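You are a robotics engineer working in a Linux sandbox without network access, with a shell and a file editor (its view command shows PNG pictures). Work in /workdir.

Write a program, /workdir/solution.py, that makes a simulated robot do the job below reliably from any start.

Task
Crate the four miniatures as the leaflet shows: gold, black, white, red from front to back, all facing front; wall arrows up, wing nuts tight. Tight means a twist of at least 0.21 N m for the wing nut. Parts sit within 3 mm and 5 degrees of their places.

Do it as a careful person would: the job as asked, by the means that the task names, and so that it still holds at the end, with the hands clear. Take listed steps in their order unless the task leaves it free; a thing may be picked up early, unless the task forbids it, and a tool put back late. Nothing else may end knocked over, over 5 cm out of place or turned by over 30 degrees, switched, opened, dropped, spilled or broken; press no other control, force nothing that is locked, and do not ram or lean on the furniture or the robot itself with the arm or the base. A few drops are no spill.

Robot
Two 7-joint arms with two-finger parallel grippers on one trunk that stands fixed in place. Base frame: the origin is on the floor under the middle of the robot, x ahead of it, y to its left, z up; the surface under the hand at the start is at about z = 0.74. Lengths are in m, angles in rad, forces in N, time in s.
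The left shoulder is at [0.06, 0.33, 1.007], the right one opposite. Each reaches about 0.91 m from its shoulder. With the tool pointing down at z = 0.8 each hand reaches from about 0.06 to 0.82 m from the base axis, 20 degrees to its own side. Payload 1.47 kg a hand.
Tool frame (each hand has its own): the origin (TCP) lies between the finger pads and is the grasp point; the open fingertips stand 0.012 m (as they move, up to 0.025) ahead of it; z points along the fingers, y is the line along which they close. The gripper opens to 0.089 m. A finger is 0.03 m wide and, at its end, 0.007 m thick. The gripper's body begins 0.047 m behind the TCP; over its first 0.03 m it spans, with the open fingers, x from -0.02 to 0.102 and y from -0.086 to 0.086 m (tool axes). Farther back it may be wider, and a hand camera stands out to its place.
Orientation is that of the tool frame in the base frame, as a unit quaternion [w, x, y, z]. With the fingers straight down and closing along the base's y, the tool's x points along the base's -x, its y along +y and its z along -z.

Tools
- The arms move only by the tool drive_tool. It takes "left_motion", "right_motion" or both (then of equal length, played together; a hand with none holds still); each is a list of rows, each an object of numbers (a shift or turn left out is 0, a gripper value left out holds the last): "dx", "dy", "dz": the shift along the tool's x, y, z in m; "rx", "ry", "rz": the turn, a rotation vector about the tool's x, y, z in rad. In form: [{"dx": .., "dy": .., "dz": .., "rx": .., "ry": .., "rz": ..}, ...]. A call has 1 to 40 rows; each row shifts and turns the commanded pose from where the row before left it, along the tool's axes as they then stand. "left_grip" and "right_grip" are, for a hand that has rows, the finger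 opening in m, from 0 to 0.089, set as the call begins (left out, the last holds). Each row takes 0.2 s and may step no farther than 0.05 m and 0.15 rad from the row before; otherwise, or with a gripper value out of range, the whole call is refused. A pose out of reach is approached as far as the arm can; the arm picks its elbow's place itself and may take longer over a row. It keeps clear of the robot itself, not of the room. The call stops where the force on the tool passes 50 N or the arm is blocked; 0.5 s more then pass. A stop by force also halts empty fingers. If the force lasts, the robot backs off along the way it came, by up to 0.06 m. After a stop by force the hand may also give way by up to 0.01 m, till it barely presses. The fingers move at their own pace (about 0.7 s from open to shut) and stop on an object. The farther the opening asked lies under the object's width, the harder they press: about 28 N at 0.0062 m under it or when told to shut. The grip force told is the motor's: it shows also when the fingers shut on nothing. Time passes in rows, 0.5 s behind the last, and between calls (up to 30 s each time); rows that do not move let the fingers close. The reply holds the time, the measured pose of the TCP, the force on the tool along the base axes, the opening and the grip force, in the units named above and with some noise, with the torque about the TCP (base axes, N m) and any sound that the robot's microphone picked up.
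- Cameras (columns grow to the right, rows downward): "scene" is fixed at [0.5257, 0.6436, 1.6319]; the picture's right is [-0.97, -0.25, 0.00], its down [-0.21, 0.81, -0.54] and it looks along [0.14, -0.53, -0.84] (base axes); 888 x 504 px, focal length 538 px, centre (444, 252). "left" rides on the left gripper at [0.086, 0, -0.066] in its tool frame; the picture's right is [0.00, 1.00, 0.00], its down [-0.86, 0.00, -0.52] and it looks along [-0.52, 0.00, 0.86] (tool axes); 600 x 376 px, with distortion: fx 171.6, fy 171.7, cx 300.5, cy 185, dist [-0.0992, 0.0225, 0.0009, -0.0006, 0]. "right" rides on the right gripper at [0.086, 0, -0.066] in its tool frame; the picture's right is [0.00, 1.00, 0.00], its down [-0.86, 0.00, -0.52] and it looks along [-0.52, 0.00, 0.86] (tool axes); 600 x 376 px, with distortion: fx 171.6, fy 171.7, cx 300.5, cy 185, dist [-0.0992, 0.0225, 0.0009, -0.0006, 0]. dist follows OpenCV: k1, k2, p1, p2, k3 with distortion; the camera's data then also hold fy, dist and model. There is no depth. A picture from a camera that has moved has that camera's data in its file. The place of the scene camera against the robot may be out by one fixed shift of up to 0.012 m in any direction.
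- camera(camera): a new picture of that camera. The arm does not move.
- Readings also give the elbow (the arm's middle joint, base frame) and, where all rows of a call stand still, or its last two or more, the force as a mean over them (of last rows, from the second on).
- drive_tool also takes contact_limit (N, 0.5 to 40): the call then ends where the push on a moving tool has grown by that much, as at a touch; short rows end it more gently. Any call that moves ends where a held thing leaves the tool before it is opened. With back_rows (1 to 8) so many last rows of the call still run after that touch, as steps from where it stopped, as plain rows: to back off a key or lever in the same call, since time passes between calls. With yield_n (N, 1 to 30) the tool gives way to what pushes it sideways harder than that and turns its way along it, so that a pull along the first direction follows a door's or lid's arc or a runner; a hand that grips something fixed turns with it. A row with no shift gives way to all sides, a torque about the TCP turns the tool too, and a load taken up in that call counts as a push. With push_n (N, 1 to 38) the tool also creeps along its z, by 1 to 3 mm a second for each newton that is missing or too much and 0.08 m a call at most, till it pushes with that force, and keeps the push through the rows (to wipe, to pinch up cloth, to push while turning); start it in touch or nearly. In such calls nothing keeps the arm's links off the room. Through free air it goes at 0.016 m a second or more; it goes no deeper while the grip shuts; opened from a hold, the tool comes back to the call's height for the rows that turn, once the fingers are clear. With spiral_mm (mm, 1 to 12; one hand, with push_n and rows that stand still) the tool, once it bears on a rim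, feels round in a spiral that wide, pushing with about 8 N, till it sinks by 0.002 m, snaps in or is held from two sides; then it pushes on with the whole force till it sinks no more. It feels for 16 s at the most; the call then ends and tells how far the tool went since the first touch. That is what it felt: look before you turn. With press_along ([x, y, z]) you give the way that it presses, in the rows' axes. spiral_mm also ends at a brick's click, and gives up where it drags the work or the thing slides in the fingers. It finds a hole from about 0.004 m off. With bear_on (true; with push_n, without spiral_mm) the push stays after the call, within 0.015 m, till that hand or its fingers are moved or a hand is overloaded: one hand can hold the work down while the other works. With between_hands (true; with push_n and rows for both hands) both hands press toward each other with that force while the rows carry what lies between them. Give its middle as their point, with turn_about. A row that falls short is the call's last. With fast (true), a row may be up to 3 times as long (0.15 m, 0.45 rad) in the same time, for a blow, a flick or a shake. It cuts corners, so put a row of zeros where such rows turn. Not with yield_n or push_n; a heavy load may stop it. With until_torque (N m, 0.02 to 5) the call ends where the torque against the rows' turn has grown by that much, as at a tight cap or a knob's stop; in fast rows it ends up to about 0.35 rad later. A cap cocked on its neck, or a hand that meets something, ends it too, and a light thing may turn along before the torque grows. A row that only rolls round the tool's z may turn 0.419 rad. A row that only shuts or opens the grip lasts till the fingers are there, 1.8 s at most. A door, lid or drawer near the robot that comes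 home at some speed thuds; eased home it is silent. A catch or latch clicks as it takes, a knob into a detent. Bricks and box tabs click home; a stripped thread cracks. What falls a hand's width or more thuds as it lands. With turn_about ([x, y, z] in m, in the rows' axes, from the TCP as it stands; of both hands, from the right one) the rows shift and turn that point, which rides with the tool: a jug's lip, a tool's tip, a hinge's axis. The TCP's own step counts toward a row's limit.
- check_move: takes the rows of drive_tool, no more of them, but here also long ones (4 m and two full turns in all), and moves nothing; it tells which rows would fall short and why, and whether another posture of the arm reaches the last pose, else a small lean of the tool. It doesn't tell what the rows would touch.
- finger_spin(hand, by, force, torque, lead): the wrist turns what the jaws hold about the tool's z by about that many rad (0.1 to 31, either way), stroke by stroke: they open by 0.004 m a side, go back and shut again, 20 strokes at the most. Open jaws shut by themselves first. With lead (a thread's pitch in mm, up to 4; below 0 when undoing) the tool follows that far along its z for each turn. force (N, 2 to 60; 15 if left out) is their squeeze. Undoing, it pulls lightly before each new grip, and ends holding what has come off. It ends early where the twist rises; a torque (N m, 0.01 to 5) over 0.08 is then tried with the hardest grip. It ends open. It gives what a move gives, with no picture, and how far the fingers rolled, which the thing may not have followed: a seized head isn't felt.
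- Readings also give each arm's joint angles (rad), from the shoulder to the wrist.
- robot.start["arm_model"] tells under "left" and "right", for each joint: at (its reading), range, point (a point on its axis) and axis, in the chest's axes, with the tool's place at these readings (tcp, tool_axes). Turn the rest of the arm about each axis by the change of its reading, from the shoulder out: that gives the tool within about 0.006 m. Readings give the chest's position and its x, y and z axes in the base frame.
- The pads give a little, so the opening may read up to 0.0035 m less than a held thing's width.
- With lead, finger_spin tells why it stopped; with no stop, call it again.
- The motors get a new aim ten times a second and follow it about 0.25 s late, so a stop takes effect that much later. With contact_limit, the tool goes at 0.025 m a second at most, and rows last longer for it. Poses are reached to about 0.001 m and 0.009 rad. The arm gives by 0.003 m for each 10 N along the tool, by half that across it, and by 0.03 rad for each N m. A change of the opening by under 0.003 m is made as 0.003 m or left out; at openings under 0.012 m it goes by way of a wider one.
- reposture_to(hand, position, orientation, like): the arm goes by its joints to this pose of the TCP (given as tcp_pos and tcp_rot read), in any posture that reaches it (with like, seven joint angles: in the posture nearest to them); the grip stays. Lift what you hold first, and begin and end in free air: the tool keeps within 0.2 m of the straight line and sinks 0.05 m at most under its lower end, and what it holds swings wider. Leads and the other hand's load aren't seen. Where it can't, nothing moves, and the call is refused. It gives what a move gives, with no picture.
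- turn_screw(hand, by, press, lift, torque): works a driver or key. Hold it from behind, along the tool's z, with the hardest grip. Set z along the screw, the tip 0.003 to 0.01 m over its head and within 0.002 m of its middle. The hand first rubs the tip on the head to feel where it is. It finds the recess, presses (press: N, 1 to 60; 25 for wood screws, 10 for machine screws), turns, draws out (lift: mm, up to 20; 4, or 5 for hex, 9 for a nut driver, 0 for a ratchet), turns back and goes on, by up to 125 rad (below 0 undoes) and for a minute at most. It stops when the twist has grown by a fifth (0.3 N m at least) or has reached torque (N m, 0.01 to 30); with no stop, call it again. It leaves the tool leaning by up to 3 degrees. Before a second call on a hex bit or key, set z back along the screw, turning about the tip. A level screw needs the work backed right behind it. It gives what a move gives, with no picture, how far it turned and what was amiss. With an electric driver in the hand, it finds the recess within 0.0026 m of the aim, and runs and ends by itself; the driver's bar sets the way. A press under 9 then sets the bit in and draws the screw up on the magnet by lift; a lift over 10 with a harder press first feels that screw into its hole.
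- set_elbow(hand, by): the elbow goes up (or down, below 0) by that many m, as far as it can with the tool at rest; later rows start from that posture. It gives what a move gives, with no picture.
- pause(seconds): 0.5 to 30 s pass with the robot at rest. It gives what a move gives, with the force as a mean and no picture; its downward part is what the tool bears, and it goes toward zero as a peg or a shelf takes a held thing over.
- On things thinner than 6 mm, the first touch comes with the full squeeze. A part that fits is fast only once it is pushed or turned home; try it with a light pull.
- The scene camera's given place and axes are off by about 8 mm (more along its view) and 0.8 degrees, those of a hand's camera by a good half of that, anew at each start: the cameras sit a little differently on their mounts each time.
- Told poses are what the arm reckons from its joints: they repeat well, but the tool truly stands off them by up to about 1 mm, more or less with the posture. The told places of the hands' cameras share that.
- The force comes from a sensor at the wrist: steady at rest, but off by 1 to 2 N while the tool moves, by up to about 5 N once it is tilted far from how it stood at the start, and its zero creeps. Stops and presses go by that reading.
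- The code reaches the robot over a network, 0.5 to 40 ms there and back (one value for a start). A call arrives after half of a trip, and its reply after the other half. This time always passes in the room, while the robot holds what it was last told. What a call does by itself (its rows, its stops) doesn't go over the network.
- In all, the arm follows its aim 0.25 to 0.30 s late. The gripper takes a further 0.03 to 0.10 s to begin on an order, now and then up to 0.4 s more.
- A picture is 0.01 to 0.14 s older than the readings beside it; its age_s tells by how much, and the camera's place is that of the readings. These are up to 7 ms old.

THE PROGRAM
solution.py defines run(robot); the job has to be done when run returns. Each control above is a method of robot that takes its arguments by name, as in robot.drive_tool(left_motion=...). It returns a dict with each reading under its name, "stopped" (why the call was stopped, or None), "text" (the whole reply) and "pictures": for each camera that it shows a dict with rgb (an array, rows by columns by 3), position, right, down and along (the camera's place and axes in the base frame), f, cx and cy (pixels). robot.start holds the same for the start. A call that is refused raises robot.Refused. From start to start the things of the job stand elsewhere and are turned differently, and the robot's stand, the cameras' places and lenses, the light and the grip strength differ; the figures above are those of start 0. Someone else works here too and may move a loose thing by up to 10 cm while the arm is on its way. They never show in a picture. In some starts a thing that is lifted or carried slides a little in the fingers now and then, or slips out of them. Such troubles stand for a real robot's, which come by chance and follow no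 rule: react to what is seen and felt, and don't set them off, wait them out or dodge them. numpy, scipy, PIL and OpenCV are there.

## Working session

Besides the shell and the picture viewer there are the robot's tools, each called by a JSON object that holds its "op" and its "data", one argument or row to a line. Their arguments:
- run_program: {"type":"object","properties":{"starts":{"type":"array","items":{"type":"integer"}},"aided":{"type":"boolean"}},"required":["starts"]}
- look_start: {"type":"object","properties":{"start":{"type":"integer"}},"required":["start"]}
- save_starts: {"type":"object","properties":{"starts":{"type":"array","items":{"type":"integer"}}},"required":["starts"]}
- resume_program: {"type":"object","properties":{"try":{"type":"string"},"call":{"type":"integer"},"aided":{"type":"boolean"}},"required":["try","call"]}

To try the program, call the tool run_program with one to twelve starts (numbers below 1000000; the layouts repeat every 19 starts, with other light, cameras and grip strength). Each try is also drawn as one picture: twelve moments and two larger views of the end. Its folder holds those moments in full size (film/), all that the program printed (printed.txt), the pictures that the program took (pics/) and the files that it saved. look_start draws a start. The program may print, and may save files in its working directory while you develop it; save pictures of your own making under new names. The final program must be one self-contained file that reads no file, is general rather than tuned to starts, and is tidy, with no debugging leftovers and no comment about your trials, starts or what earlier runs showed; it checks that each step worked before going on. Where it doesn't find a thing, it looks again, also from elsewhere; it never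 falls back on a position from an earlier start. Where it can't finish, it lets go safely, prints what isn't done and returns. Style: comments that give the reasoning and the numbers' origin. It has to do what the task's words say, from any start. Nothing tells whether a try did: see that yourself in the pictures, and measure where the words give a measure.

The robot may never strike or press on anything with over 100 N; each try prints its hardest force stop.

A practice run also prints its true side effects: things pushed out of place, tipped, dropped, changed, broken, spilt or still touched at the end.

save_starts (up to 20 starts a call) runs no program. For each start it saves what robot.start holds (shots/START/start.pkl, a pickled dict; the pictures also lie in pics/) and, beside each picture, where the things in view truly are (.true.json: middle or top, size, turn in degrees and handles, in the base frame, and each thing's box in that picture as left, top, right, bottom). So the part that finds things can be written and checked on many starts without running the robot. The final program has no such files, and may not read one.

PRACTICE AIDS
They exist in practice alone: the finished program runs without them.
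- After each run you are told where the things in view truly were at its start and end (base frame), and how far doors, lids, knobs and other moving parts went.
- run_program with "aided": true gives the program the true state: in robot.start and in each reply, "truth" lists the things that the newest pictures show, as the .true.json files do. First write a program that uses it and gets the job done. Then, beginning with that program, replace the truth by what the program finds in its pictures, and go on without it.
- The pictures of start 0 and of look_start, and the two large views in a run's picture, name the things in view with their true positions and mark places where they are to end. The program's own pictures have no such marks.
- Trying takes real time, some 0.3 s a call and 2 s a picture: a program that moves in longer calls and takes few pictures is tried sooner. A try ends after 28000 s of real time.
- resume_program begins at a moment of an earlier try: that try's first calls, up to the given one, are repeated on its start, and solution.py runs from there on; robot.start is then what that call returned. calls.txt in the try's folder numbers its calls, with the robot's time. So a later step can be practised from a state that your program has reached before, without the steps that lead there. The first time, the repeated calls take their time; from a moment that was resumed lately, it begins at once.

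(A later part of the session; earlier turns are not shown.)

{"op": "run_program", "data": {
  "starts": [103,104,105,106,107,108,109,110,111,112]
}}

```text
start 103: the program ran to its end; ended at 2262 s after 1223 calls; force stops 0; side effects: none; picture: runs/037_start103/film.png
truly, at the start (base frame, m): gold framed miniature middle [0.467, 0.22, 0.794], turned -90.0 degrees; crate wall middle [0.547, 0.385, 0.805], turned -90.0 degrees; black framed miniature middle [0.307, 0.22, 0.794], turned -90.0 degrees; crate wall middle [0.467, 0.385, 0.805], turned -90.0 degrees; white framed miniature middle [0.547, 0.22, 0.794], turned -90.0 degrees; crate wall middle [0.387, 0.385, 0.805], turned -90.0 degrees; red framed miniature middle [0.387, 0.22, 0.794], turned -90.0 degrees; crate wall middle [0.307, 0.385, 0.805], turned -90.0 degrees; black foam comb middle [0.342, -0.1, 0.762], turned -90.0 degrees; blue foam comb middle [0.507, -0.1, 0.761], turned -90.0 degrees; lid batten middle [0.349, 0.035, 0.755], turned 0.0 degrees; black foam comb middle [0.342, -0.158, 0.762], turned -90.0 degrees; blue foam comb middle [0.5, -0.177, 0.761], turned 93.0 degrees; lid batten middle [0.275, 0.224, 0.755], turned -179.0 degrees; crate lid middle [0.492, -0.326, 0.763], turned -102.0 degrees; wing nut middle [0.33, -0.427, 0.747], turned 80.0 degrees
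truly, at the end (base frame, m): crate wall middle [0.487, 0.109, 0.827], turned 180.0 degrees; crate wall middle [0.486, -0.044, 0.827], turned 180.0 degrees; crate wall middle [0.41, 0.033, 0.827], turned -90.0 degrees; lid batten middle [0.487, 0.114, 0.895], turned -91.0 degrees; lid batten middle [0.487, -0.047, 0.895], turned 90.0 degrees; crate lid middle [0.488, 0.033, 0.897], turned -90.0 degrees; wing nut middle [0.566, -0.048, 0.91], turned 48.0 degrees; wing nut middle [0.405, -0.047, 0.91], turned -131.0 degrees; wing nut middle [0.407, 0.114, 0.91], turned 48.0 degrees; wing nut middle [0.568, 0.113, 0.91], turned -129.0 degrees; crating job board middle [0.427, 0.035, 0.754], turned -90.0 degrees
The crate is packed and shut.

start 104: the program ran to its end; ended at 2323 s after 1221 calls; force stops 0; side effects: none; picture: runs/037_start104/film.png
truly, at the start (base frame, m): gold framed miniature middle [0.667, 0.27, 0.794], turned -90.0 degrees; crate wall middle [0.747, 0.435, 0.805], turned -90.0 degrees; black framed miniature middle [0.507, 0.27, 0.794], turned -90.0 degrees; crate wall middle [0.667, 0.435, 0.805], turned -90.0 degrees; white framed miniature middle [0.747, 0.27, 0.794], turned -90.0 degrees; crate wall middle [0.587, 0.435, 0.805], turned -90.0 degrees; red framed miniature middle [0.587, 0.27, 0.794], turned -90.0 degrees; crate wall middle [0.507, 0.435, 0.805], turned -90.0 degrees; black foam comb middle [0.542, -0.05, 0.762], turned -90.0 degrees; blue foam comb middle [0.707, -0.05, 0.761], turned -90.0 degrees; lid batten middle [0.54, 0.101, 0.755], turned 166.0 degrees; black foam comb middle [0.542, -0.108, 0.762], turned -90.0 degrees; blue foam comb middle [0.501, -0.321, 0.761], turned 17.0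 degrees; lid batten middle [0.475, 0.075, 0.755], turned -1.0 degrees; crate lid middle [0.782, -0.266, 0.763], turned -149.0 degrees; wing nut middle [0.575, -0.176, 0.756], turned 94.0 degrees
truly, at the end (base frame, m): crate wall middle [0.684, 0.163, 0.827], turned -180.0 degrees; lid batten middle [0.684, 0.167, 0.895], turned -90.0 degrees; lid batten middle [0.685, 0.007, 0.895], turned 90.0 degrees; crate lid middle [0.685, 0.086, 0.897], turned -90.0 degrees; wing nut middle [0.604, 0.006, 0.91], turned 36.0 degrees; wing nut middle [0.765, 0.006, 0.91], turned -130.0 degrees; wing nut middle [0.603, 0.167, 0.91], turned -37.0 degrees; wing nut middle [0.764, 0.167, 0.91], turned 144.0 degrees
The crate is packed and shut.

start 105: the program ran to its end; ended at 2009 s after 1083 calls; force stops 0; side effects: none; picture: runs/037_start105/film.png
truly, at the start (base frame, m): gold framed miniature middle [0.517, 0.22, 0.794], turned -90.0 degrees; crate wall middle [0.597, 0.385, 0.805], turned -90.0 degrees; black framed miniature middle [0.357, 0.22, 0.794], turned -90.0 degrees; crate wall middle [0.517, 0.385, 0.805], turned -90.0 degrees; white framed miniature middle [0.597, 0.22, 0.794], turned -90.0 degrees; crate wall middle [0.437, 0.385, 0.805], turned -90.0 degrees; red framed miniature middle [0.437, 0.22, 0.794], turned -90.0 degrees; crate wall middle [0.357, 0.385, 0.805], turned -90.0 degrees; black foam comb middle [0.392, -0.1, 0.762], turned -90.0 degrees; blue foam comb middle [0.557, -0.1, 0.761], turned -90.0 degrees; lid batten middle [0.399, 0.035, 0.755], turned 0.0 degrees; black foam comb middle [0.392, -0.158, 0.762], turned -90.0 degrees; blue foam comb middle [0.557, -0.158, 0.761], turned -90.0 degrees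; lid batten middle [0.304, 0.111, 0.752], turned 173.0 degrees; crate lid middle [0.518, -0.389, 0.763], turned -100.0 degrees; wing nut middle [0.488, -0.223, 0.756], turned 170.0 degrees
truly, at the end (base frame, m): crate wall middle [0.531, 0.11, 0.827], turned -179.0 degrees; crate wall middle [0.532, -0.043, 0.827], turned -180.0 degrees; crate wall middle [0.456, 0.033, 0.827], turned -90.0 degrees; lid batten middle [0.53, 0.115, 0.895], turned -90.0 degrees; lid batten middle [0.533, -0.046, 0.895], turned 90.0 degrees; crate lid middle [0.533, 0.034, 0.897], turned -90.0 degrees; wing nut middle [0.612, 0.115, 0.91], turned 144.0 degrees; wing nut middle [0.452, -0.047, 0.91], turned -37.0 degrees; wing nut middle [0.451, 0.114, 0.91], turned -128.0 degrees; wing nut middle [0.613, -0.046, 0.91], turned -127.0 degrees
The crate is packed and shut.

start 106: the program ran to its end; ended at 1041 s after 521 calls; force stops 0; side effects: none; picture: runs/037_start106/film.png
truly, at the start (base frame, m): gold framed miniature middle [0.567, 0.27, 0.794], turned -90.0 degrees; crate wall middle [0.647, 0.435, 0.805], turned -90.0 degrees; black framed miniature middle [0.407, 0.27, 0.794], turned -90.0 degrees; crate wall middle [0.567, 0.435, 0.805], turned -90.0 degrees; white framed miniature middle [0.647, 0.27, 0.794], turned -90.0 degrees; crate wall middle [0.487, 0.435, 0.805], turned -90.0 degrees; red framed miniature middle [0.487, 0.27, 0.794], turned -90.0 degrees; crate wall middle [0.407, 0.435, 0.805], turned -90.0 degrees; black foam comb middle [0.442, -0.05, 0.762], turned -90.0 degrees; blue foam comb middle [0.638, -0.051, 0.761], turned 84.0 degrees; lid batten middle [0.449, 0.085, 0.755], turned 0.0 degrees; black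 foam comb middle [0.595, -0.104, 0.762], turned -92.0 degrees; blue foam comb middle [0.386, -0.216, 0.761], turned 20.0 degrees; lid batten middle [0.397, 0.085, 0.755], turned 0.0 degrees; crate lid middle [0.63, -0.319, 0.763], turned -78.0 degrees; wing nut middle [0.613, -0.184, 0.756], turned -103.0 degrees
truly, at the end (base frame, m): gold framed miniature middle [0.522, 0.086, 0.826], turned -89.0 degrees; crate wall middle [0.569, 0.162, 0.827], turned -179.0 degrees; black framed miniature middle [0.554, 0.085, 0.826], turned -89.0 degrees; crate wall middle [0.57, 0.009, 0.827], turned -180.0 degrees; white framed miniature middle [0.586, 0.087, 0.826], turned -89.0 degrees; crate wall middle [0.645, 0.087, 0.827], turned -89.0 degrees; red framed miniature middle [0.618, 0.087, 0.826], turned -89.0 degrees; crate wall middle [0.493, 0.085, 0.827], turned -89.0 degrees; black foam comb middle [0.569, 0.126, 0.784], turned -89.0 degrees; blue foam comb middle [0.57, 0.125, 0.869], turned 91.0 degrees; lid batten middle [0.467, -0.095, 0.755], turned -90.0 degrees; black foam comb middle [0.57, 0.045, 0.784], turned -89.0 degrees; blue foam comb middle [0.571, 0.046, 0.869], turned 91.0 degrees; lid batten middle [0.397, 0.085, 0.755], turned 0.0 degrees; crate lid middle [0.628, -0.316, 0.763], turned -79.0 degrees; wing nut middle [0.613, -0.182, 0.755], turned -103.0 degrees
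Stopped: 'lid'.  Not done: 1 x lid, 2 x batten, 4 x nut.

start 107: the program ran to its end; ended at 2184 s after 1154 calls; force stops 0; side effects: none; picture: runs/037_start107/film.png
truly, at the start (base frame, m): gold framed miniature middle [0.567, 0.17, 0.794], turned -90.0 degrees; crate wall middle [0.647, 0.335, 0.805], turned -90.0 degrees; black framed miniature middle [0.407, 0.17, 0.794], turned -90.0 degrees; crate wall middle [0.567, 0.335, 0.805], turned -90.0 degrees; white framed miniature middle [0.647, 0.17, 0.794], turned -90.0 degrees; crate wall middle [0.487, 0.335, 0.805], turned -90.0 degrees; red framed miniature middle [0.487, 0.17, 0.794], turned -90.0 degrees; crate wall middle [0.407, 0.335, 0.805], turned -90.0 degrees; black foam comb middle [0.442, -0.15, 0.762], turned -90.0 degrees; blue foam comb middle [0.607, -0.15, 0.761], turned -90.0 degrees; lid batten middle [0.449, -0.015, 0.755], turned 0.0 degrees; black foam comb middle [0.442, -0.208, 0.762], turned -90.0 degrees; blue foam comb middle [0.607, -0.208, 0.761], turned -90.0 degrees; lid batten middle [0.397, -0.015, 0.755], turned 0.0 degrees; crate lid middle [0.587, -0.345, 0.763], turned -90.0 degrees; wing nut middle [0.456, -0.365, 0.756], turned 10.0 degrees
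truly, at the end (base frame, m): crate wall middle [0.583, 0.063, 0.827], turned -180.0 degrees; crate wall middle [0.583, -0.09, 0.827], turned -180.0 degrees; crate wall middle [0.506, -0.014, 0.827], turned -90.0 degrees; lid batten middle [0.582, 0.067, 0.895], turned -90.0 degrees; lid batten middle [0.584, -0.093, 0.895], turned -90.0 degrees; crate lid middle [0.584, -0.013, 0.897], turned -90.0 degrees; wing nut middle [0.663, 0.067, 0.91], turned 144.0 degrees; wing nut middle [0.502, 0.066, 0.91], turned -39.0 degrees; wing nut middle [0.502, -0.095, 0.91], turned -127.0 degrees; wing nut middle [0.663, -0.094, 0.91], turned 54.0 degrees
The crate is packed and shut.

start 108: the program ran to its end; ended at 2293 s after 1193 calls; force stops 0; side effects: none; picture: runs/037_start108/film.png
truly, at the start (base frame, m): gold framed miniature middle [0.517, 0.27, 0.794], turned -90.0 degrees; crate wall middle [0.597, 0.435, 0.805], turned -90.0 degrees; black framed miniature middle [0.357, 0.27, 0.794], turned -90.0 degrees; crate wall middle [0.517, 0.435, 0.805], turned -90.0 degrees; white framed miniature middle [0.597, 0.27, 0.794], turned -90.0 degrees; crate wall middle [0.437, 0.435, 0.805], turned -90.0 degrees; red framed miniature middle [0.437, 0.27, 0.794], turned -90.0 degrees; crate wall middle [0.357, 0.435, 0.805], turned -90.0 degrees; black foam comb middle [0.392, -0.05, 0.762], turned -90.0 degrees; blue foam comb middle [0.557, -0.05, 0.761], turned -90.0 degrees; lid batten middle [0.399, 0.085, 0.755], turned 0.0 degrees; black foam comb middle [0.345, -0.11, 0.762], turned 89.0 degrees; blue foam comb middle [0.557, -0.108, 0.761], turned -90.0 degrees; lid batten middle [0.314, 0.068, 0.755], turned -159.0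 degrees; crate lid middle [0.623, -0.267, 0.763], turned 1.0 degrees; wing nut middle [0.391, -0.357, 0.746], turned 48.0 degrees
truly, at the end (base frame, m): crate wall middle [0.538, 0.163, 0.827], turned -180.0 degrees; crate wall middle [0.539, 0.01, 0.827], turned -180.0 degrees; crate wall middle [0.462, 0.086, 0.827], turned -90.0 degrees; lid batten middle [0.537, 0.166, 0.895], turned -90.0 degrees; lid batten middle [0.54, 0.007, 0.895], turned -90.0 degrees; crate lid middle [0.539, 0.087, 0.897], turned 90.0 degrees; wing nut middle [0.619, 0.006, 0.91], turned -35.0 degrees; wing nut middle [0.458, 0.005, 0.91], turned 55.0 degrees; wing nut middle [0.618, 0.167, 0.91], turned -35.0 degrees; wing nut middle [0.457, 0.166, 0.91], turned -125.0 degrees; crating job board middle [0.477, 0.085, 0.754], turned -90.0 degrees; crate base middle [0.538, 0.086, 0.831], turned -90.0 degrees
The crate is packed and shut.

start 109: the program ran to its end; ended at 2220 s after 1193 calls; force stops 0; side effects: none; picture: runs/037_start109/film.png
truly, at the start (base frame, m): gold framed miniature middle [0.567, 0.22, 0.794], turned -90.0 degrees; crate wall middle [0.647, 0.385, 0.805], turned -90.0 degrees; black framed miniature middle [0.407, 0.22, 0.794], turned -90.0 degrees; crate wall middle [0.567, 0.385, 0.805], turned -90.0 degrees; white framed miniature middle [0.647, 0.22, 0.794], turned -90.0 degrees; crate wall middle [0.487, 0.385, 0.805], turned -90.0 degrees; red framed miniature middle [0.487, 0.22, 0.794], turned -90.0 degrees; crate wall middle [0.407, 0.385, 0.805], turned -90.0 degrees; black foam comb middle [0.442, -0.1, 0.762], turned -90.0 degrees; blue foam comb middle [0.607, -0.1, 0.761], turned -90.0 degrees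; lid batten middle [0.449, 0.035, 0.755], turned 0.0 degrees; black foam comb middle [0.442, -0.158, 0.762], turned -90.0 degrees; blue foam comb middle [0.607, -0.158, 0.761], turned -90.0 degrees; lid batten middle [0.397, 0.035, 0.755], turned 0.0 degrees; crate lid middle [0.662, -0.337, 0.763], turned 118.0 degrees; wing nut middle [0.484, -0.305, 0.755], turned -56.0 degrees
truly, at the end (base frame, m): crate wall middle [0.585, 0.111, 0.827], turned 180.0 degrees; crate wall middle [0.585, -0.042, 0.827], turned 180.0 degrees; crate wall middle [0.509, 0.035, 0.827], turned -90.0 degrees; lid batten middle [0.584, -0.045, 0.895], turned -90.0 degrees; lid batten middle [0.584, 0.114, 0.895], turned 90.0 degrees; crate lid middle [0.585, 0.035, 0.897], turned 90.0 degrees; wing nut middle [0.665, -0.046, 0.91], turned -128.0 degrees; wing nut middle [0.504, -0.046, 0.91], turned -129.0 degrees; wing nut middle [0.666, 0.115, 0.91], turned -125.0 degrees; wing nut middle [0.505, 0.115, 0.91], turned 47.0 degrees
The crate is packed and shut.

start 110: the program ran to its end; ended at 2291 s after 1213 calls; force stops 0; side effects: none; picture: runs/037_start110/film.png
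truly, at the start (base frame, m): gold framed miniature middle [0.567, 0.27, 0.794], turned -90.0 degrees; crate wall middle [0.647, 0.435, 0.805], turned -90.0 degrees; black framed miniature middle [0.407, 0.27, 0.794], turned -90.0 degrees; crate wall middle [0.567, 0.435, 0.805], turned -90.0 degrees; white framed miniature middle [0.647, 0.27, 0.794], turned -90.0 degrees; crate wall middle [0.487, 0.435, 0.805], turned -90.0 degrees; red framed miniature middle [0.487, 0.27, 0.794], turned -90.0 degrees; crate wall middle [0.407, 0.435, 0.805], turned -90.0 degrees; black foam comb middle [0.442, -0.05, 0.762], turned -90.0 degrees; blue foam comb middle [0.656, -0.059, 0.761], turned -93.0 degrees; lid batten middle [0.471, 0.097, 0.755], turned 179.0 degrees; black foam comb middle [0.331, -0.143, 0.753], turned 8.0 degrees; blue foam comb middle [0.607, -0.108, 0.761], turned -90.0 degrees; lid batten middle [0.397, 0.085, 0.755], turned 0.0 degrees; crate lid middle [0.637, -0.244, 0.763], turned 16.0 degrees; wing nut middle [0.441, -0.199, 0.756], turned -151.0 degrees
truly, at the end (base frame, m): crate wall middle [0.584, 0.162, 0.827], turned -180.0 degrees; crate wall middle [0.584, 0.009, 0.827], turned -180.0 degrees; crate wall middle [0.508, 0.085, 0.827], turned -90.0 degrees; lid batten middle [0.585, 0.006, 0.895], turned 90.0 degrees; lid batten middle [0.584, 0.166, 0.895], turned 90.0 degrees; crate lid middle [0.585, 0.086, 0.897], turned 90.0 degrees; wing nut middle [0.664, 0.166, 0.91], turned -125.0 degrees; wing nut middle [0.504, 0.005, 0.91], turned -125.0 degrees; wing nut middle [0.503, 0.166, 0.91], turned -35.0 degrees; wing nut middle [0.665, 0.005, 0.91], turned -127.0 degrees; crating job board middle [0.527, 0.085, 0.754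], turned -90.0 degrees; crate base middle [0.584, 0.085, 0.831], turned -90.0 degrees
The crate is packed and shut.

start 111: the program ran to its end; ended at 1478 s after 657 calls; force stops 0; side effects: none; picture: runs/037_start111/film.png
truly, at the start (base frame, m): gold framed miniature middle [0.617, 0.27, 0.794], turned -90.0 degrees; crate wall middle [0.697, 0.435, 0.805], turned -90.0 degrees; black framed miniature middle [0.457, 0.27, 0.794], turned -90.0 degrees; crate wall middle [0.617, 0.435, 0.805], turned -90.0 degrees; white framed miniature middle [0.697, 0.27, 0.794], turned -90.0 degrees; crate wall middle [0.537, 0.435, 0.805], turned -90.0 degrees; red framed miniature middle [0.537, 0.27, 0.794], turned -90.0 degrees; crate wall middle [0.457, 0.435, 0.805], turned -90.0 degrees; black foam comb middle [0.492, -0.05, 0.762], turned -90.0 degrees; blue foam comb middle [0.682, -0.044, 0.761], turned -97.0 degrees; lid batten middle [0.499, 0.085, 0.755], turned 0.0 degrees; black foam comb middle [0.492, -0.108, 0.762], turned -90.0 degrees; blue foam comb middle [0.657, -0.108, 0.761], turned -90.0 degrees; lid batten middle [0.447, 0.085, 0.755], turned 0.0 degrees; crate lid middle [0.604, -0.26, 0.763], turned 175.0 degrees; wing nut middle [0.477, -0.17, 0.758], turned 0.0 degrees
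truly, at the end (base frame, m): crate wall middle [0.565, 0.162, 0.827], turned -180.0 degrees; crate wall middle [0.566, 0.008, 0.827], turned -180.0 degrees; crate wall middle [0.489, 0.084, 0.827], turned -90.0 degrees; lid batten middle [0.597, -0.065, 0.755], turned -90.0 degrees; lid batten middle [0.566, 0.005, 0.895], turned -89.0 degrees; crate lid middle [0.565, 0.085, 0.897], turned -90.0 degrees; wing nut middle [0.437, -0.185, 0.758], turned 0.0 degrees; wing nut middle [0.436, -0.066, 0.758], turned 0.0 degrees; wing nut middle [0.437, -0.126, 0.755], turned -25.0 degrees; wing nut middle [0.519, -0.205, 0.758], turned 0.0 degrees; crate base middle [0.565, 0.085, 0.831], turned -90.0 degrees
Stopped: no batten can be brought to its place.  Not done: 1 x batten, 4 x nut.

start 112: the program ran to its end; ended at 2127 s after 1128 calls; force stops 0; side effects: none; picture: runs/037_start112/film.png
truly, at the start (base frame, m): gold framed miniature middle [0.567, 0.22, 0.794], turned -90.0 degrees; crate wall middle [0.647, 0.385, 0.805], turned -90.0 degrees; black framed miniature middle [0.407, 0.22, 0.794], turned -90.0 degrees; crate wall middle [0.567, 0.385, 0.805], turned -90.0 degrees; white framed miniature middle [0.647, 0.22, 0.794], turned -90.0 degrees; crate wall middle [0.487, 0.385, 0.805], turned -90.0 degrees; red framed miniature middle [0.487, 0.22, 0.794], turned -90.0 degrees; crate wall middle [0.407, 0.385, 0.805], turned -90.0 degrees; black foam comb middle [0.442, -0.1, 0.762], turned -90.0 degrees; blue foam comb middle [0.607, -0.1, 0.761], turned -90.0 degrees; lid batten middle [0.449, 0.035, 0.755], turned 0.0 degrees; black foam comb middle [0.356, -0.262, 0.761], turned -21.0 degrees; blue foam comb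 middle [0.562, -0.197, 0.761], turned -54.0 degrees; lid batten middle [0.397, 0.035, 0.755], turned 0.0 degrees; crate lid middle [0.581, -0.411, 0.762], turned 113.0 degrees; wing nut middle [0.427, -0.22, 0.758], turned 0.0 degrees
truly, at the end (base frame, m): crate wall middle [0.583, 0.113, 0.827], turned 180.0 degrees; crate wall middle [0.583, -0.041, 0.827], turned -180.0 degrees; crate wall middle [0.508, 0.036, 0.827], turned -90.0 degrees; lid batten middle [0.583, -0.044, 0.895], turned -90.0 degrees; lid batten middle [0.583, 0.116, 0.895], turned 90.0 degrees; crate lid middle [0.584, 0.036, 0.897], turned 90.0 degrees; wing nut middle [0.664, 0.116, 0.91], turned -36.0 degrees; wing nut middle [0.503, -0.045, 0.91], turned -127.0 degrees; wing nut middle [0.664, -0.045, 0.91], turned 52.0 degrees; wing nut middle [0.503, 0.116, 0.91], turned 51.0 degrees
The crate is packed and shut.
```

```bash
cd /workdir && tail -40 runs/037_start106/log.txt | cut -c1-220; echo ------; grep -n -i "batten" runs/037_start111/log.txt | cut -c1-200 | head -60
```

```text
1029.8 cpu 85.3      try 2.43 0.76 [ 627.7  -314.21  763.31] [-0.   -0.01  1.  ]
1029.8 cpu 85.4      try 2.01 0.83 [ 627.68 -314.55  740.47] [-0. -0. -1.]
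1029.8 cpu 85.5      try 2.00 0.53 [ 627.75 -312.55  750.74] [ 0.01  0.09 -1.  ]
1029.8 cpu 85.7      try 1.83 0.57 [ 627.83 -314.53  744.  ] [-0.    0.06 -1.  ]
1029.8 cpu 85.8      try 1.79 0.43 [ 628.14 -313.98  766.81] [0.01 0.04 1.  ]
1029.8 cpu 85.9      try 1.79 0.32 [ 625.55 -303.39  763.43] [0. 0. 1.]
1029.8 cpu 86.0      try 1.78 -0.25 [ 604.01 -598.41  769.48] [-0.02  0.25  0.97]
1029.8 cpu 86.2      try 1.78 -0.21 [ 606.34 -591.52  784.08] [-0.01  0.43  0.9 ]
1029.8 cpu 87.9    located 0.83 (array([ 627.68, -314.55,  740.46]), array([ 0., -0., -1.]))
1029.8 cpu 87.9 SOUGHT lid [ 629.22 -315.62  765.01] (array([ 627.69, -314.52,  754.46]), array([ 0., -0., -1.])) [112, 113, 114, 115, 116]
1029.8 cpu 87.9    stray True
1029.8 cpu 87.9    PLACED lid off 435.3 mm 180.0 deg [ 627.68 -314.55  740.46]
1029.8 cpu 87.9    PLACED lid off 435.3 mm 179.8 deg [ 627.68 -314.55  740.46]
1029.8 cpu 87.9 Traceback (most recent call last):
  File "solution.py", line 2715, in run
    packer.pack()
    ~~~~~~~~~~~^^
  File "solution.py", line 2678, in pack
    self.fill(self.crate.pose)
    ~~~~~~~~~^^^^^^^^^^^^^^^^^
  File "solution.py", line 2686, in fill
    self.reach_step(number + 1)
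    ~~~~~~~~~~~~~~~^^^^^^^^^^^^
  File "solution.py", line 2671, in reach_step
    self.persist(self.advance, [step for step in steps if step.kind == steps[0].kind])
    ~~~~~~~~~~~~^^^^^^^^^^^^^^^^^^^^^^^^^^^^^^^^^^^^^^^^^^^^^^^^^^^^^^^^^^^^^^^^^^^^^^
  File "solution.py", line 2659, in persist
    return action(*arguments)
  File "solution.py", line 2629, in advance
    if any(map(self.rescue, strays)) or any(map(self.clear_round, strays)):
       ~~~^^^^^^^^^^^^^^^^^^^^^^^^^^
  File "solution.py", line 2530, in rescue
    return self.set_aside([part], [self.surroundings(0, 52)])
           ~~~~~~~~~~~~~~^^^^^^^^^^^^^^^^^^^^^^^^^^^^^^^^^^^^
  File "solution.py", line 2494, in set_aside
    rest = shift(z=MM) @ resting(part.kind, roll - np.sign(roll) * TIPPED[part.kind])[0]
                                                                   ~~~~~~^^^^^^^^^^^
KeyError: 'lid'

1040.8 cpu 88.0 SAVE end
------
19:  52.7 cpu 30.1 missing {'lid': 0, 'blue comb': 0, 'black comb': 0, 'batten': 0, 'nut': 1}
20:  87.4 cpu 36.0 missing {'lid': 0, 'blue comb': 0, 'black comb': 0, 'batten': 0, 'nut': 0}
69: 297.0 cpu 54.7 NO ASIDE batten [array([445.68,  85.45, 754.94])]
70: 297.0 cpu 55.3 NO ASIDE batten [array([497.57,  85.53, 754.94])]
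180: 670.2 cpu 71.9 ASIDE batten True 0 left cost 0.0 from [445.68  85.45 754.94] to [435.88 -14.91 748.94]
188: 731.2 cpu 77.9 ASIDE batten True 0 right cost 0.0 from [497.57  85.53 754.94] to [595.98 -64.6  748.94]
290:1092.5 cpu213.3 NO ASIDE batten [array([436.25, -15.17, 754.21]), array([596.46, -64.85, 754.54])]
291:1092.5 cpu213.5 MOVE batten None right cost 0.9 lean 19 open 0.032 0.032 11 5 from [436.25 -15.17 754.21]
298:1156.4 cpu214.2     batten 0.82 317 [-0.21 -0.11 -0.38  1.31 -4.33  2.52]
300:1160.2 cpu214.7     batten 0.82 315 [-0.02 -0.1  -0.34  1.45 -6.16  2.41]
306:1177.2 cpu215.2     batten 0.83 345 [  0.36 -80.88 140.31 -34.41  -2.08   4.88]
307:1177.2 cpu215.2    PLACED batten off 1.4 mm 2.0 deg [564.8    5.26 893.98]
309:1177.2 cpu299.1 NO ASIDE batten [array([596.46, -64.85, 754.54])]
318:1253.7 cpu375.6 NO ASIDE batten [array([596.46, -64.85, 754.54])]
327:1325.1 cpu447.5 NO ASIDE batten [array([596.46, -64.85, 754.54])]
336:1383.7 cpu517.1 NO ASIDE batten [array([596.46, -64.85, 754.54])]
345:1445.7 cpu580.6 NO ASIDE batten [array([596.46, -64.85, 754.54])]
346:1445.7 cpu580.6 TROUBLE no batten can be brought to its place None [0.0187, 0.0161]
347:1445.7 cpu644.3 NO ASIDE batten [array([596.46, -64.85, 754.54])]
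348:1445.7 cpu644.3 TROUBLE no batten can be brought to its place None [0.0187, 0.0161]
349:1445.7 cpu714.1 NO ASIDE batten [array([596.46, -64.85, 754.54])]
350:1445.7 cpu714.1 TROUBLE no batten can be brought to its place None [0.0187, 0.0161]
351:1445.7 cpu785.7 NO ASIDE batten [array([596.46, -64.85, 754.54])]
352:1445.7 cpu785.7 TROUBLE no batten can be brought to its place None [0.0187, 0.0161]
353:1445.7 cpu855.5 NO ASIDE batten [array([596.46, -64.85, 754.54])]
354:1445.7 cpu855.5 TROUBLE no batten can be brought to its place None [0.0187, 0.0161]
355:1445.7 cpu921.6 NO ASIDE batten [array([596.46, -64.85, 754.54])]
356:1445.7 cpu921.6 TROUBLE no batten can be brought to its place None [0.0187, 0.0161]
374:<run_path>.Trouble: no batten can be brought to its place
```

```bash
cd /workdir && cat src/90_pack.py
```

```text
# ------------------------------------------------------------------ the job

class Packer(Fastener):
    def pending(self):
        return [step for step in LEAFLET if not any(t.step is step and t.seat is not None for t in self.things)]

    def variants(self, step):
        """The poses that count as a step's seat."""
        return [step.seat @ turn(z=yaw * DEG) for yaw in range(0, 360, {"miniature": 360, "nut": 90}.get(step.kind, 180))]

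    def open_above(self, part, goal, things):
        """Whether a part can come straight down to a pose past these things."""
        skin = apply(goal, part.shape.skin)
        column = np.vstack([skin + (0, 0, z) for z in np.arange(0, 0.15, 0.006)])
        return all(t.distance(column) > 1.5 * MM for t in things if t is not part)

    def plan(self, part, pose, step):
        """The move that takes a part from a pose to a step's seat, or None."""
        goals = [shift(z=LET_GO[step.kind] * MM) @ self.crate.pose @ seat for seat in self.variants(step)]
        if pose[2, 2] > 0.7 and self.open_above(part, goals[0], [t for t in self.things if t.stray]):
            return self.room.best_move(part, pose, goals)
        return None

    def misplaced(self, part, seat):
        """How far a part's middle is from that of a seat (crate's frame), and the angle between them."""
        middle = shift(*part.shape.bounds.mean(0))
        return gap(self.crate.pose @ seat @ middle, part.pose @ middle)

    def surroundings(self, pull, margin):
        """The zone within so many mm of the crate, as it stands and as it is drawn nearer."""
        reach = 88 + margin
        return Thing("zone", self.crate.pose, Shape([box((-reach - pull / MM, reach), (-reach, reach), (-20, 60), drawn=False)]))

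    def set_aside(self, parts, zones, useful=lambda part, spot: True):
        """Stands one of the parts upright on a free spot that is useful for it.  If none can be stood up
        from where it lies, one is first laid down elsewhere.  False if neither can be done."""
        for upright, part in [(True, p) for p in parts] + [(False, p) for p in parts if p.pose[2, 2] < 0.7 or p.kind == "nut"]:
            roll = nut_roll(part.pose) if part.kind == "nut" else 90 * round(np.arctan2(*part.pose[2, 1:3]) / (np.pi / 2))
            rest, yaws = resting(part.kind, roll)[0], range(0, 360, 60 if part.kind == "nut" else 180)
            if upright and roll:
                if part.kind == "nut":
                    continue
                rest = shift(z=MM) @ resting(part.kind, roll - np.sign(roll) * TIPPED[part.kind])[0]
            spots = (spot for spot in itertools.islice(self.free_spots(part, 0.04 if part.kind == "nut" else 0.02, zones), 40) if useful(part, spot))
            goals = [spot @ turn(z=yaw * DEG) @ rest for spot in itertools.islice(spots, 8) for yaw in yaws]
            goals = [goal for goal in goals if part.kind != "nut" or not roll or self.room.sweep(part, goal)]
            move = self.room.best_move(part, part.pose, goals, None if upright else holds(part.kind))
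            if move:
                note('ASIDE', part.kind, upright, roll, move.arm.hand, 'cost %.1f' % move.hold.cost, 'from', part.middle * 1000, 'to', move.goal[:3, 3] * 1000)
                self.pick(part, move)
                self.set_down(move.arm, move.goal, move.target)
                return True
        note('NO ASIDE', parts[0].kind, [p.middle * 1000 for p in parts])
        return False

    def rack(self, plate):
        """Stands a plate in a free rack: right way up if the arm can turn it that far, or else on its side or its
        head, from where the next move turns it on.  False if it can't be brought nearer to upright."""
        in_rack = abs(plate.pose[2, 1]) < 0.1 and plate.extent[0][2] < self.board.pose[2, 3] + 4 * MM
        wrong = round(np.arccos(plate.pose[2, 2].clip(-1, 1)) / (np.pi / 2)) if in_rack else 3
        for quarters in ((0,), (1, 3), (2,))[:max(wrong, 1)]:
            goals = [rack @ turn(z=yaw) @ standing(plate.kind, count)
                     for rack in rack_places(plate.kind, self.board) for yaw in (0, np.pi) for count in quarters]
            goals = [goal for goal in goals if self.open_above(plate, goal, self.others(self.board))]
            goals.sort(key=lambda goal: gap(goal, plate.pose)[1])
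            move = goals and self.room.best_move(plate, plate.pose, goals, plate_holds(plate.kind))
            if move:
                note('RACK', plate.kind, plate.colour, quarters, move.arm.hand, 'cost %.1f' % move.hold.cost, 'stages', len(move.hold.stages), 'tool z', move.source.poses[0][:3, 2], 'to', move.goal[:3, 3] * 1000)
                self.pick(plate, move)
                self.set_down(move.arm, move.goal, move.target)
                return True
        note('NO RACK', plate.kind, plate.colour)
        return False

    def rescue(self, part):
        """Takes a part to where it stands by itself.  False if no arm can get at it."""
        if part.kind in RACK_DEPTH:
            return self.rack(part)
        return self.set_aside([part], [self.surroundings(0, 52)])

    def clear_round(self, part):
        """Takes away a neighbour of a part that no hand can get at: a loose one, or a packed one of the same kind.
        Each is moved only once for its sake.  False if there is none to move."""
        skin = apply(part.pose, part.shape.skin)
        zones = [self.surroundings(0, 52), Thing("zone", shift(*part.middle), Shape([box(*[(-130, 130)] * 3, drawn=False)]))]
        for other in sorted(self.others(part), key=lambda other: other.distance(skin)):
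            loose = other.kind in LOOSE_PARTS and other.seat is None
            if (loose or other.seat is not None and other.kind == part.kind != "nut") and part not in other.made_way:
                if other.distance(skin) < (0.1 if loose else 0.04):
                    other.made_way.append(part)
                    if self.rack(other) if other.kind in RACK_DEPTH else self.set_aside([other], zones):
                        return True
        return False

    def pull_needed(self):
        """How much nearer the crate has to come for an upright hand to reach all studs."""
        def reached(pull):
            # 60 mm over the stud and 15 mm farther out leave room for the approach.
            studs = apply(shift(0.015 - pull) @ self.crate.pose, [(STUD * x * MM, STUD * y * MM, 0.24) for x, y in CORNERS])
            return all(any(arm.linkage.may_reach(pointing_down(stud, 0)) for arm in self.arms) for stud in studs)

        return next(filter(reached, np.arange(0, 0.12, 0.01)), 0.12)

    def stays_in_reach(self, part, pose):
        """Whether a blue comb or a batten can be taken from this pose to its seats when its turn comes:
        with the miniatures in the crate, or with the crate drawn near and walled in."""
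        if part.kind == "nut":
            return True
        now, walled = self.crate.pose, part.kind == "batten"
        filling = box((-89, 89), (-89, 89), (0, POST_TOP - 3)) if walled else box((-55, 55), (-66, 66), (0, FLOOR + COMB_BACK + FRAME_HEIGHT))
        self.arrange([self.crate], [shift(-self.pull_needed() * walled) @ now])
        self.things.append(Thing("fixture", self.crate.pose, Shape([filling])))
        reached = all(self.plan(part, pose, step) for step in LEAFLET if step.kind == part.kind)
        self.things.pop()
        self.arrange([self.crate], [now])
        return reached

    def make_room(self):
        """Clears away what is in the crate's path, and what its contents would put out of the gripper's reach."""
        pull = self.pull_needed()
        note('PULL', pull)
        for part in self.parts("blue comb") + self.parts("batten") + self.parts("nut"):
            self.recover()
            # The gripper's body is 52 mm wide to each side, and a nut may have to be taken from any side.
            zone = self.surroundings(pull, 60 if part.kind == "nut" else 10)
            in_path = part.kind != "blue comb" and zone.distance(apply(part.pose, part.shape.skin)) < 0
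            if in_path or not self.stays_in_reach(part, part.pose):
                if part.kind == "nut":
                    self.stand_up(part)
                self.set_aside([part], [zone], self.stays_in_reach)

    def draw_near(self):
        if self.pull_needed():
            self.drag(self.parts("wall", True)[0], shift(-self.pull_needed()) @ self.crate.pose)

    def push_home(self, home):
        """Slides the shut crate back to where it stood, by the lid's handle."""
        self.follow_crate(self.look_at(self.nearer_arm(self.crate.middle), self.crate.middle, 0.26, 0))
        for _ in range(2):
            distance, angle = gap(self.crate.pose, home)
            note('HOME', as_six(inverse(home) @ self.crate.pose) * 1000)
            if distance > 2.5 * MM or angle > 1.5 * DEG:
                self.drag(self.parts("lid", True)[0], home)
        note('HOME', as_six(inverse(home) @ self.crate.pose) * 1000)

    def sits_well(self, part, seat):
        """The task allows 3 mm and 5 degrees; a measurement is good to about 0.7 mm and 1 degree."""
        distance, angle = self.misplaced(part, seat)
        note('   PLACED', part.kind, 'off %.1f mm %.1f deg' % (distance * 1000, angle / DEG), part.middle * 1000)
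        return distance < 2.5 * MM and angle < 4 * DEG

    def install(self, part, move, step):
        """Puts a part in a step's seat."""
        note('MOVE', step.kind, step.colour, move.arm.hand, 'cost %.1f' % move.hold.cost, 'lean %d' % np.degrees(np.arccos(-move.hold.pose[2, 2])), 'open %.3f %.3f' % (move.source.opening, move.target.opening), len(move.source.poses), len(move.target.poses), 'from', part.middle * 1000)
        raised, entry = shift(z=LET_GO[part.kind] * MM), (ENTRY[part.kind] - LET_GO[part.kind]) * MM
        seat, part.step = inverse(raised @ self.crate.pose) @ move.goal, step
        self.pick(part, move)
        if not self.insert(move.arm, move.target, lambda: raised @ self.crate.pose @ self.allowance(part.kind, seat),
                           entry, min(3 * MM, 0.6 * entry)):
            raise Trouble(f"the {part.kind} doesn't go in")
        if part.kind == "nut":
            self.start_thread(move.arm, part, seat)
        elif not (self.leave(part, move) and self.sits_well(part, seat)):
            # One pair of pictures can mislead; three more from other sides decide.
            seen = self.measure(part, [view for yaw in (60, 0, -60) for view in self.look_at(move.arm, part.middle, 0.22, yaw)])
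            if not (seen and self.sits_well(part, seat)):
                part.seat = None
                raise missing(part)

    def advance(self, steps):
        """Makes one move toward doing these steps, which are of one kind and may be done in any order."""
        strays = [t for t in self.things if t.stray]
        for part, step in itertools.product(strays, steps):
            # One that slipped just over its seat may have dropped home.
            if (part.kind, part.colour) == step[:2] and part.kind != "nut" and any(self.sits_well(part, seat) for seat in self.variants(step)):
                part.seat, part.step, part.stray = inverse(self.crate.pose) @ part.pose, step, False
                return
        if any(map(self.rescue, strays)) or any(map(self.clear_round, strays)):
            return
        for step in steps:
            parts = [part for part in self.parts(step.kind) if part.colour == step.colour and not part.stray]
            for part in parts:
                if part.kind == "nut" and self.stand_up(part):
                    return
                move = self.plan(part, part.pose, step)
                if move:
                    return self.install(part, move, step)
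            if parts and step.kind in LOOSE_PARTS and self.set_aside(
                    parts, [self.surroundings(0, 52)], lambda part, spot: self.plan(part, spot, step)):
                return
        if not any(map(self.clear_round, self.parts(steps[0].kind))):
            raise Trouble(f"no {steps[0].kind} can be brought to its place")

    def recover(self):
        """Puts down what is still held, and finds what has gone astray."""
        for arm in self.arms:
            if arm.held:
                self.set_down(arm, *arm.held.refuge)
        for part in self.things:
            if part.lost:
                self.seek(part)

    def persist(self, action, *arguments):
        """Tries something up to six times."""
        for left in range(5, -1, -1):
            try:
                self.recover()
                return action(*arguments)
            except Trouble as trouble:
                note('TROUBLE', trouble, self.left.reply['stopped'], [a.opening for a in self.arms])
                if not left:
                    raise

    def reach_step(self, number):
        """Works on until so many of the leaflet's steps are done.  A fallen plate takes up to six moves."""
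        for _ in range(16):
            steps = self.pending()
            if len(LEAFLET) - len(steps) >= number:
                return
            self.persist(self.advance, [step for step in steps if step.kind == steps[0].kind])
        raise Trouble(f"the {steps[0].kind} keeps going astray")

    def pack(self):
        views = self.survey()
        self.refine(views, self.touch_mat())
        note('SAVE', 'survey')
        self.fill(self.crate.pose)

    def fill(self, home):
        for number, step in enumerate(LEAFLET):
            if number in (2, 8):        # before the first miniature, and before the first wall
                self.persist(self.make_room)
            if number == 9:
                self.persist(self.draw_near)
            self.reach_step(number + 1)
            for nut in self.parts("nut", True):
                if not nut.tight:
                    self.persist(self.screw_down, nut)
            note('SAVE', 'step%d' % number)
        self.persist(self.push_home, home)

    def empty_hands(self):
        """Puts down what is still held: where it came from, or else straight under the hand."""
        for arm in self.arms:
            try:
                if arm.held:
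                    self.set_down(arm, *arm.held.refuge)
            finally:
                if arm.held:
                    arm.move(shift(z=self.board.pose[2, 3] - arm.aim[2, 3]) @ arm.aim, step=4 * MM, contact_limit=4)
                    self.release(arm, arm.opening + 0.014)

    def undone(self):
        counts = collections.Counter(step.kind for step in self.pending())
        counts["nut to be tightened"] = sum(not nut.tight for nut in self.parts("nut", True))
        return ", ".join(f"{count} x {kind}" for kind, count in counts.items() if count) or "sliding the crate back"


def run(robot):
    packer = Packer(robot)
    note('CELL', packer)
    # Whatever goes wrong, the hands are emptied and taken clear.
    try:
        packer.pack()
        print("The crate is packed and shut.")
    except Exception as trouble:
        note(traceback.format_exc())
        print(f"Stopped: {trouble}.  Not done: {packer.undone()}.")
    for action in [packer.empty_hands] + [functools.partial(packer.go, arm, arm.park) for arm in packer.arms]:
        try:
            action()
        except Exception as trouble:
            print(f"While withdrawing: {trouble}.")
    note('SAVE', 'end')
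```

```bash
cd /workdir && grep -n -v "  try " runs/037_start106/log.txt | sed -n '/step13/,$p' | cut -c1-200 | head -50; ls runs/037_start106/*.pkl
```

```text
runs/037_start106/end.pkl
runs/037_start106/step0.pkl
runs/037_start106/step1.pkl
runs/037_start106/step10.pkl
runs/037_start106/step11.pkl
runs/037_start106/step2.pkl
runs/037_start106/step3.pkl
runs/037_start106/step4.pkl
runs/037_start106/step5.pkl
runs/037_start106/step6.pkl
runs/037_start106/step7.pkl
runs/037_start106/step8.pkl
runs/037_start106/step9.pkl
runs/037_start106/survey.pkl
```

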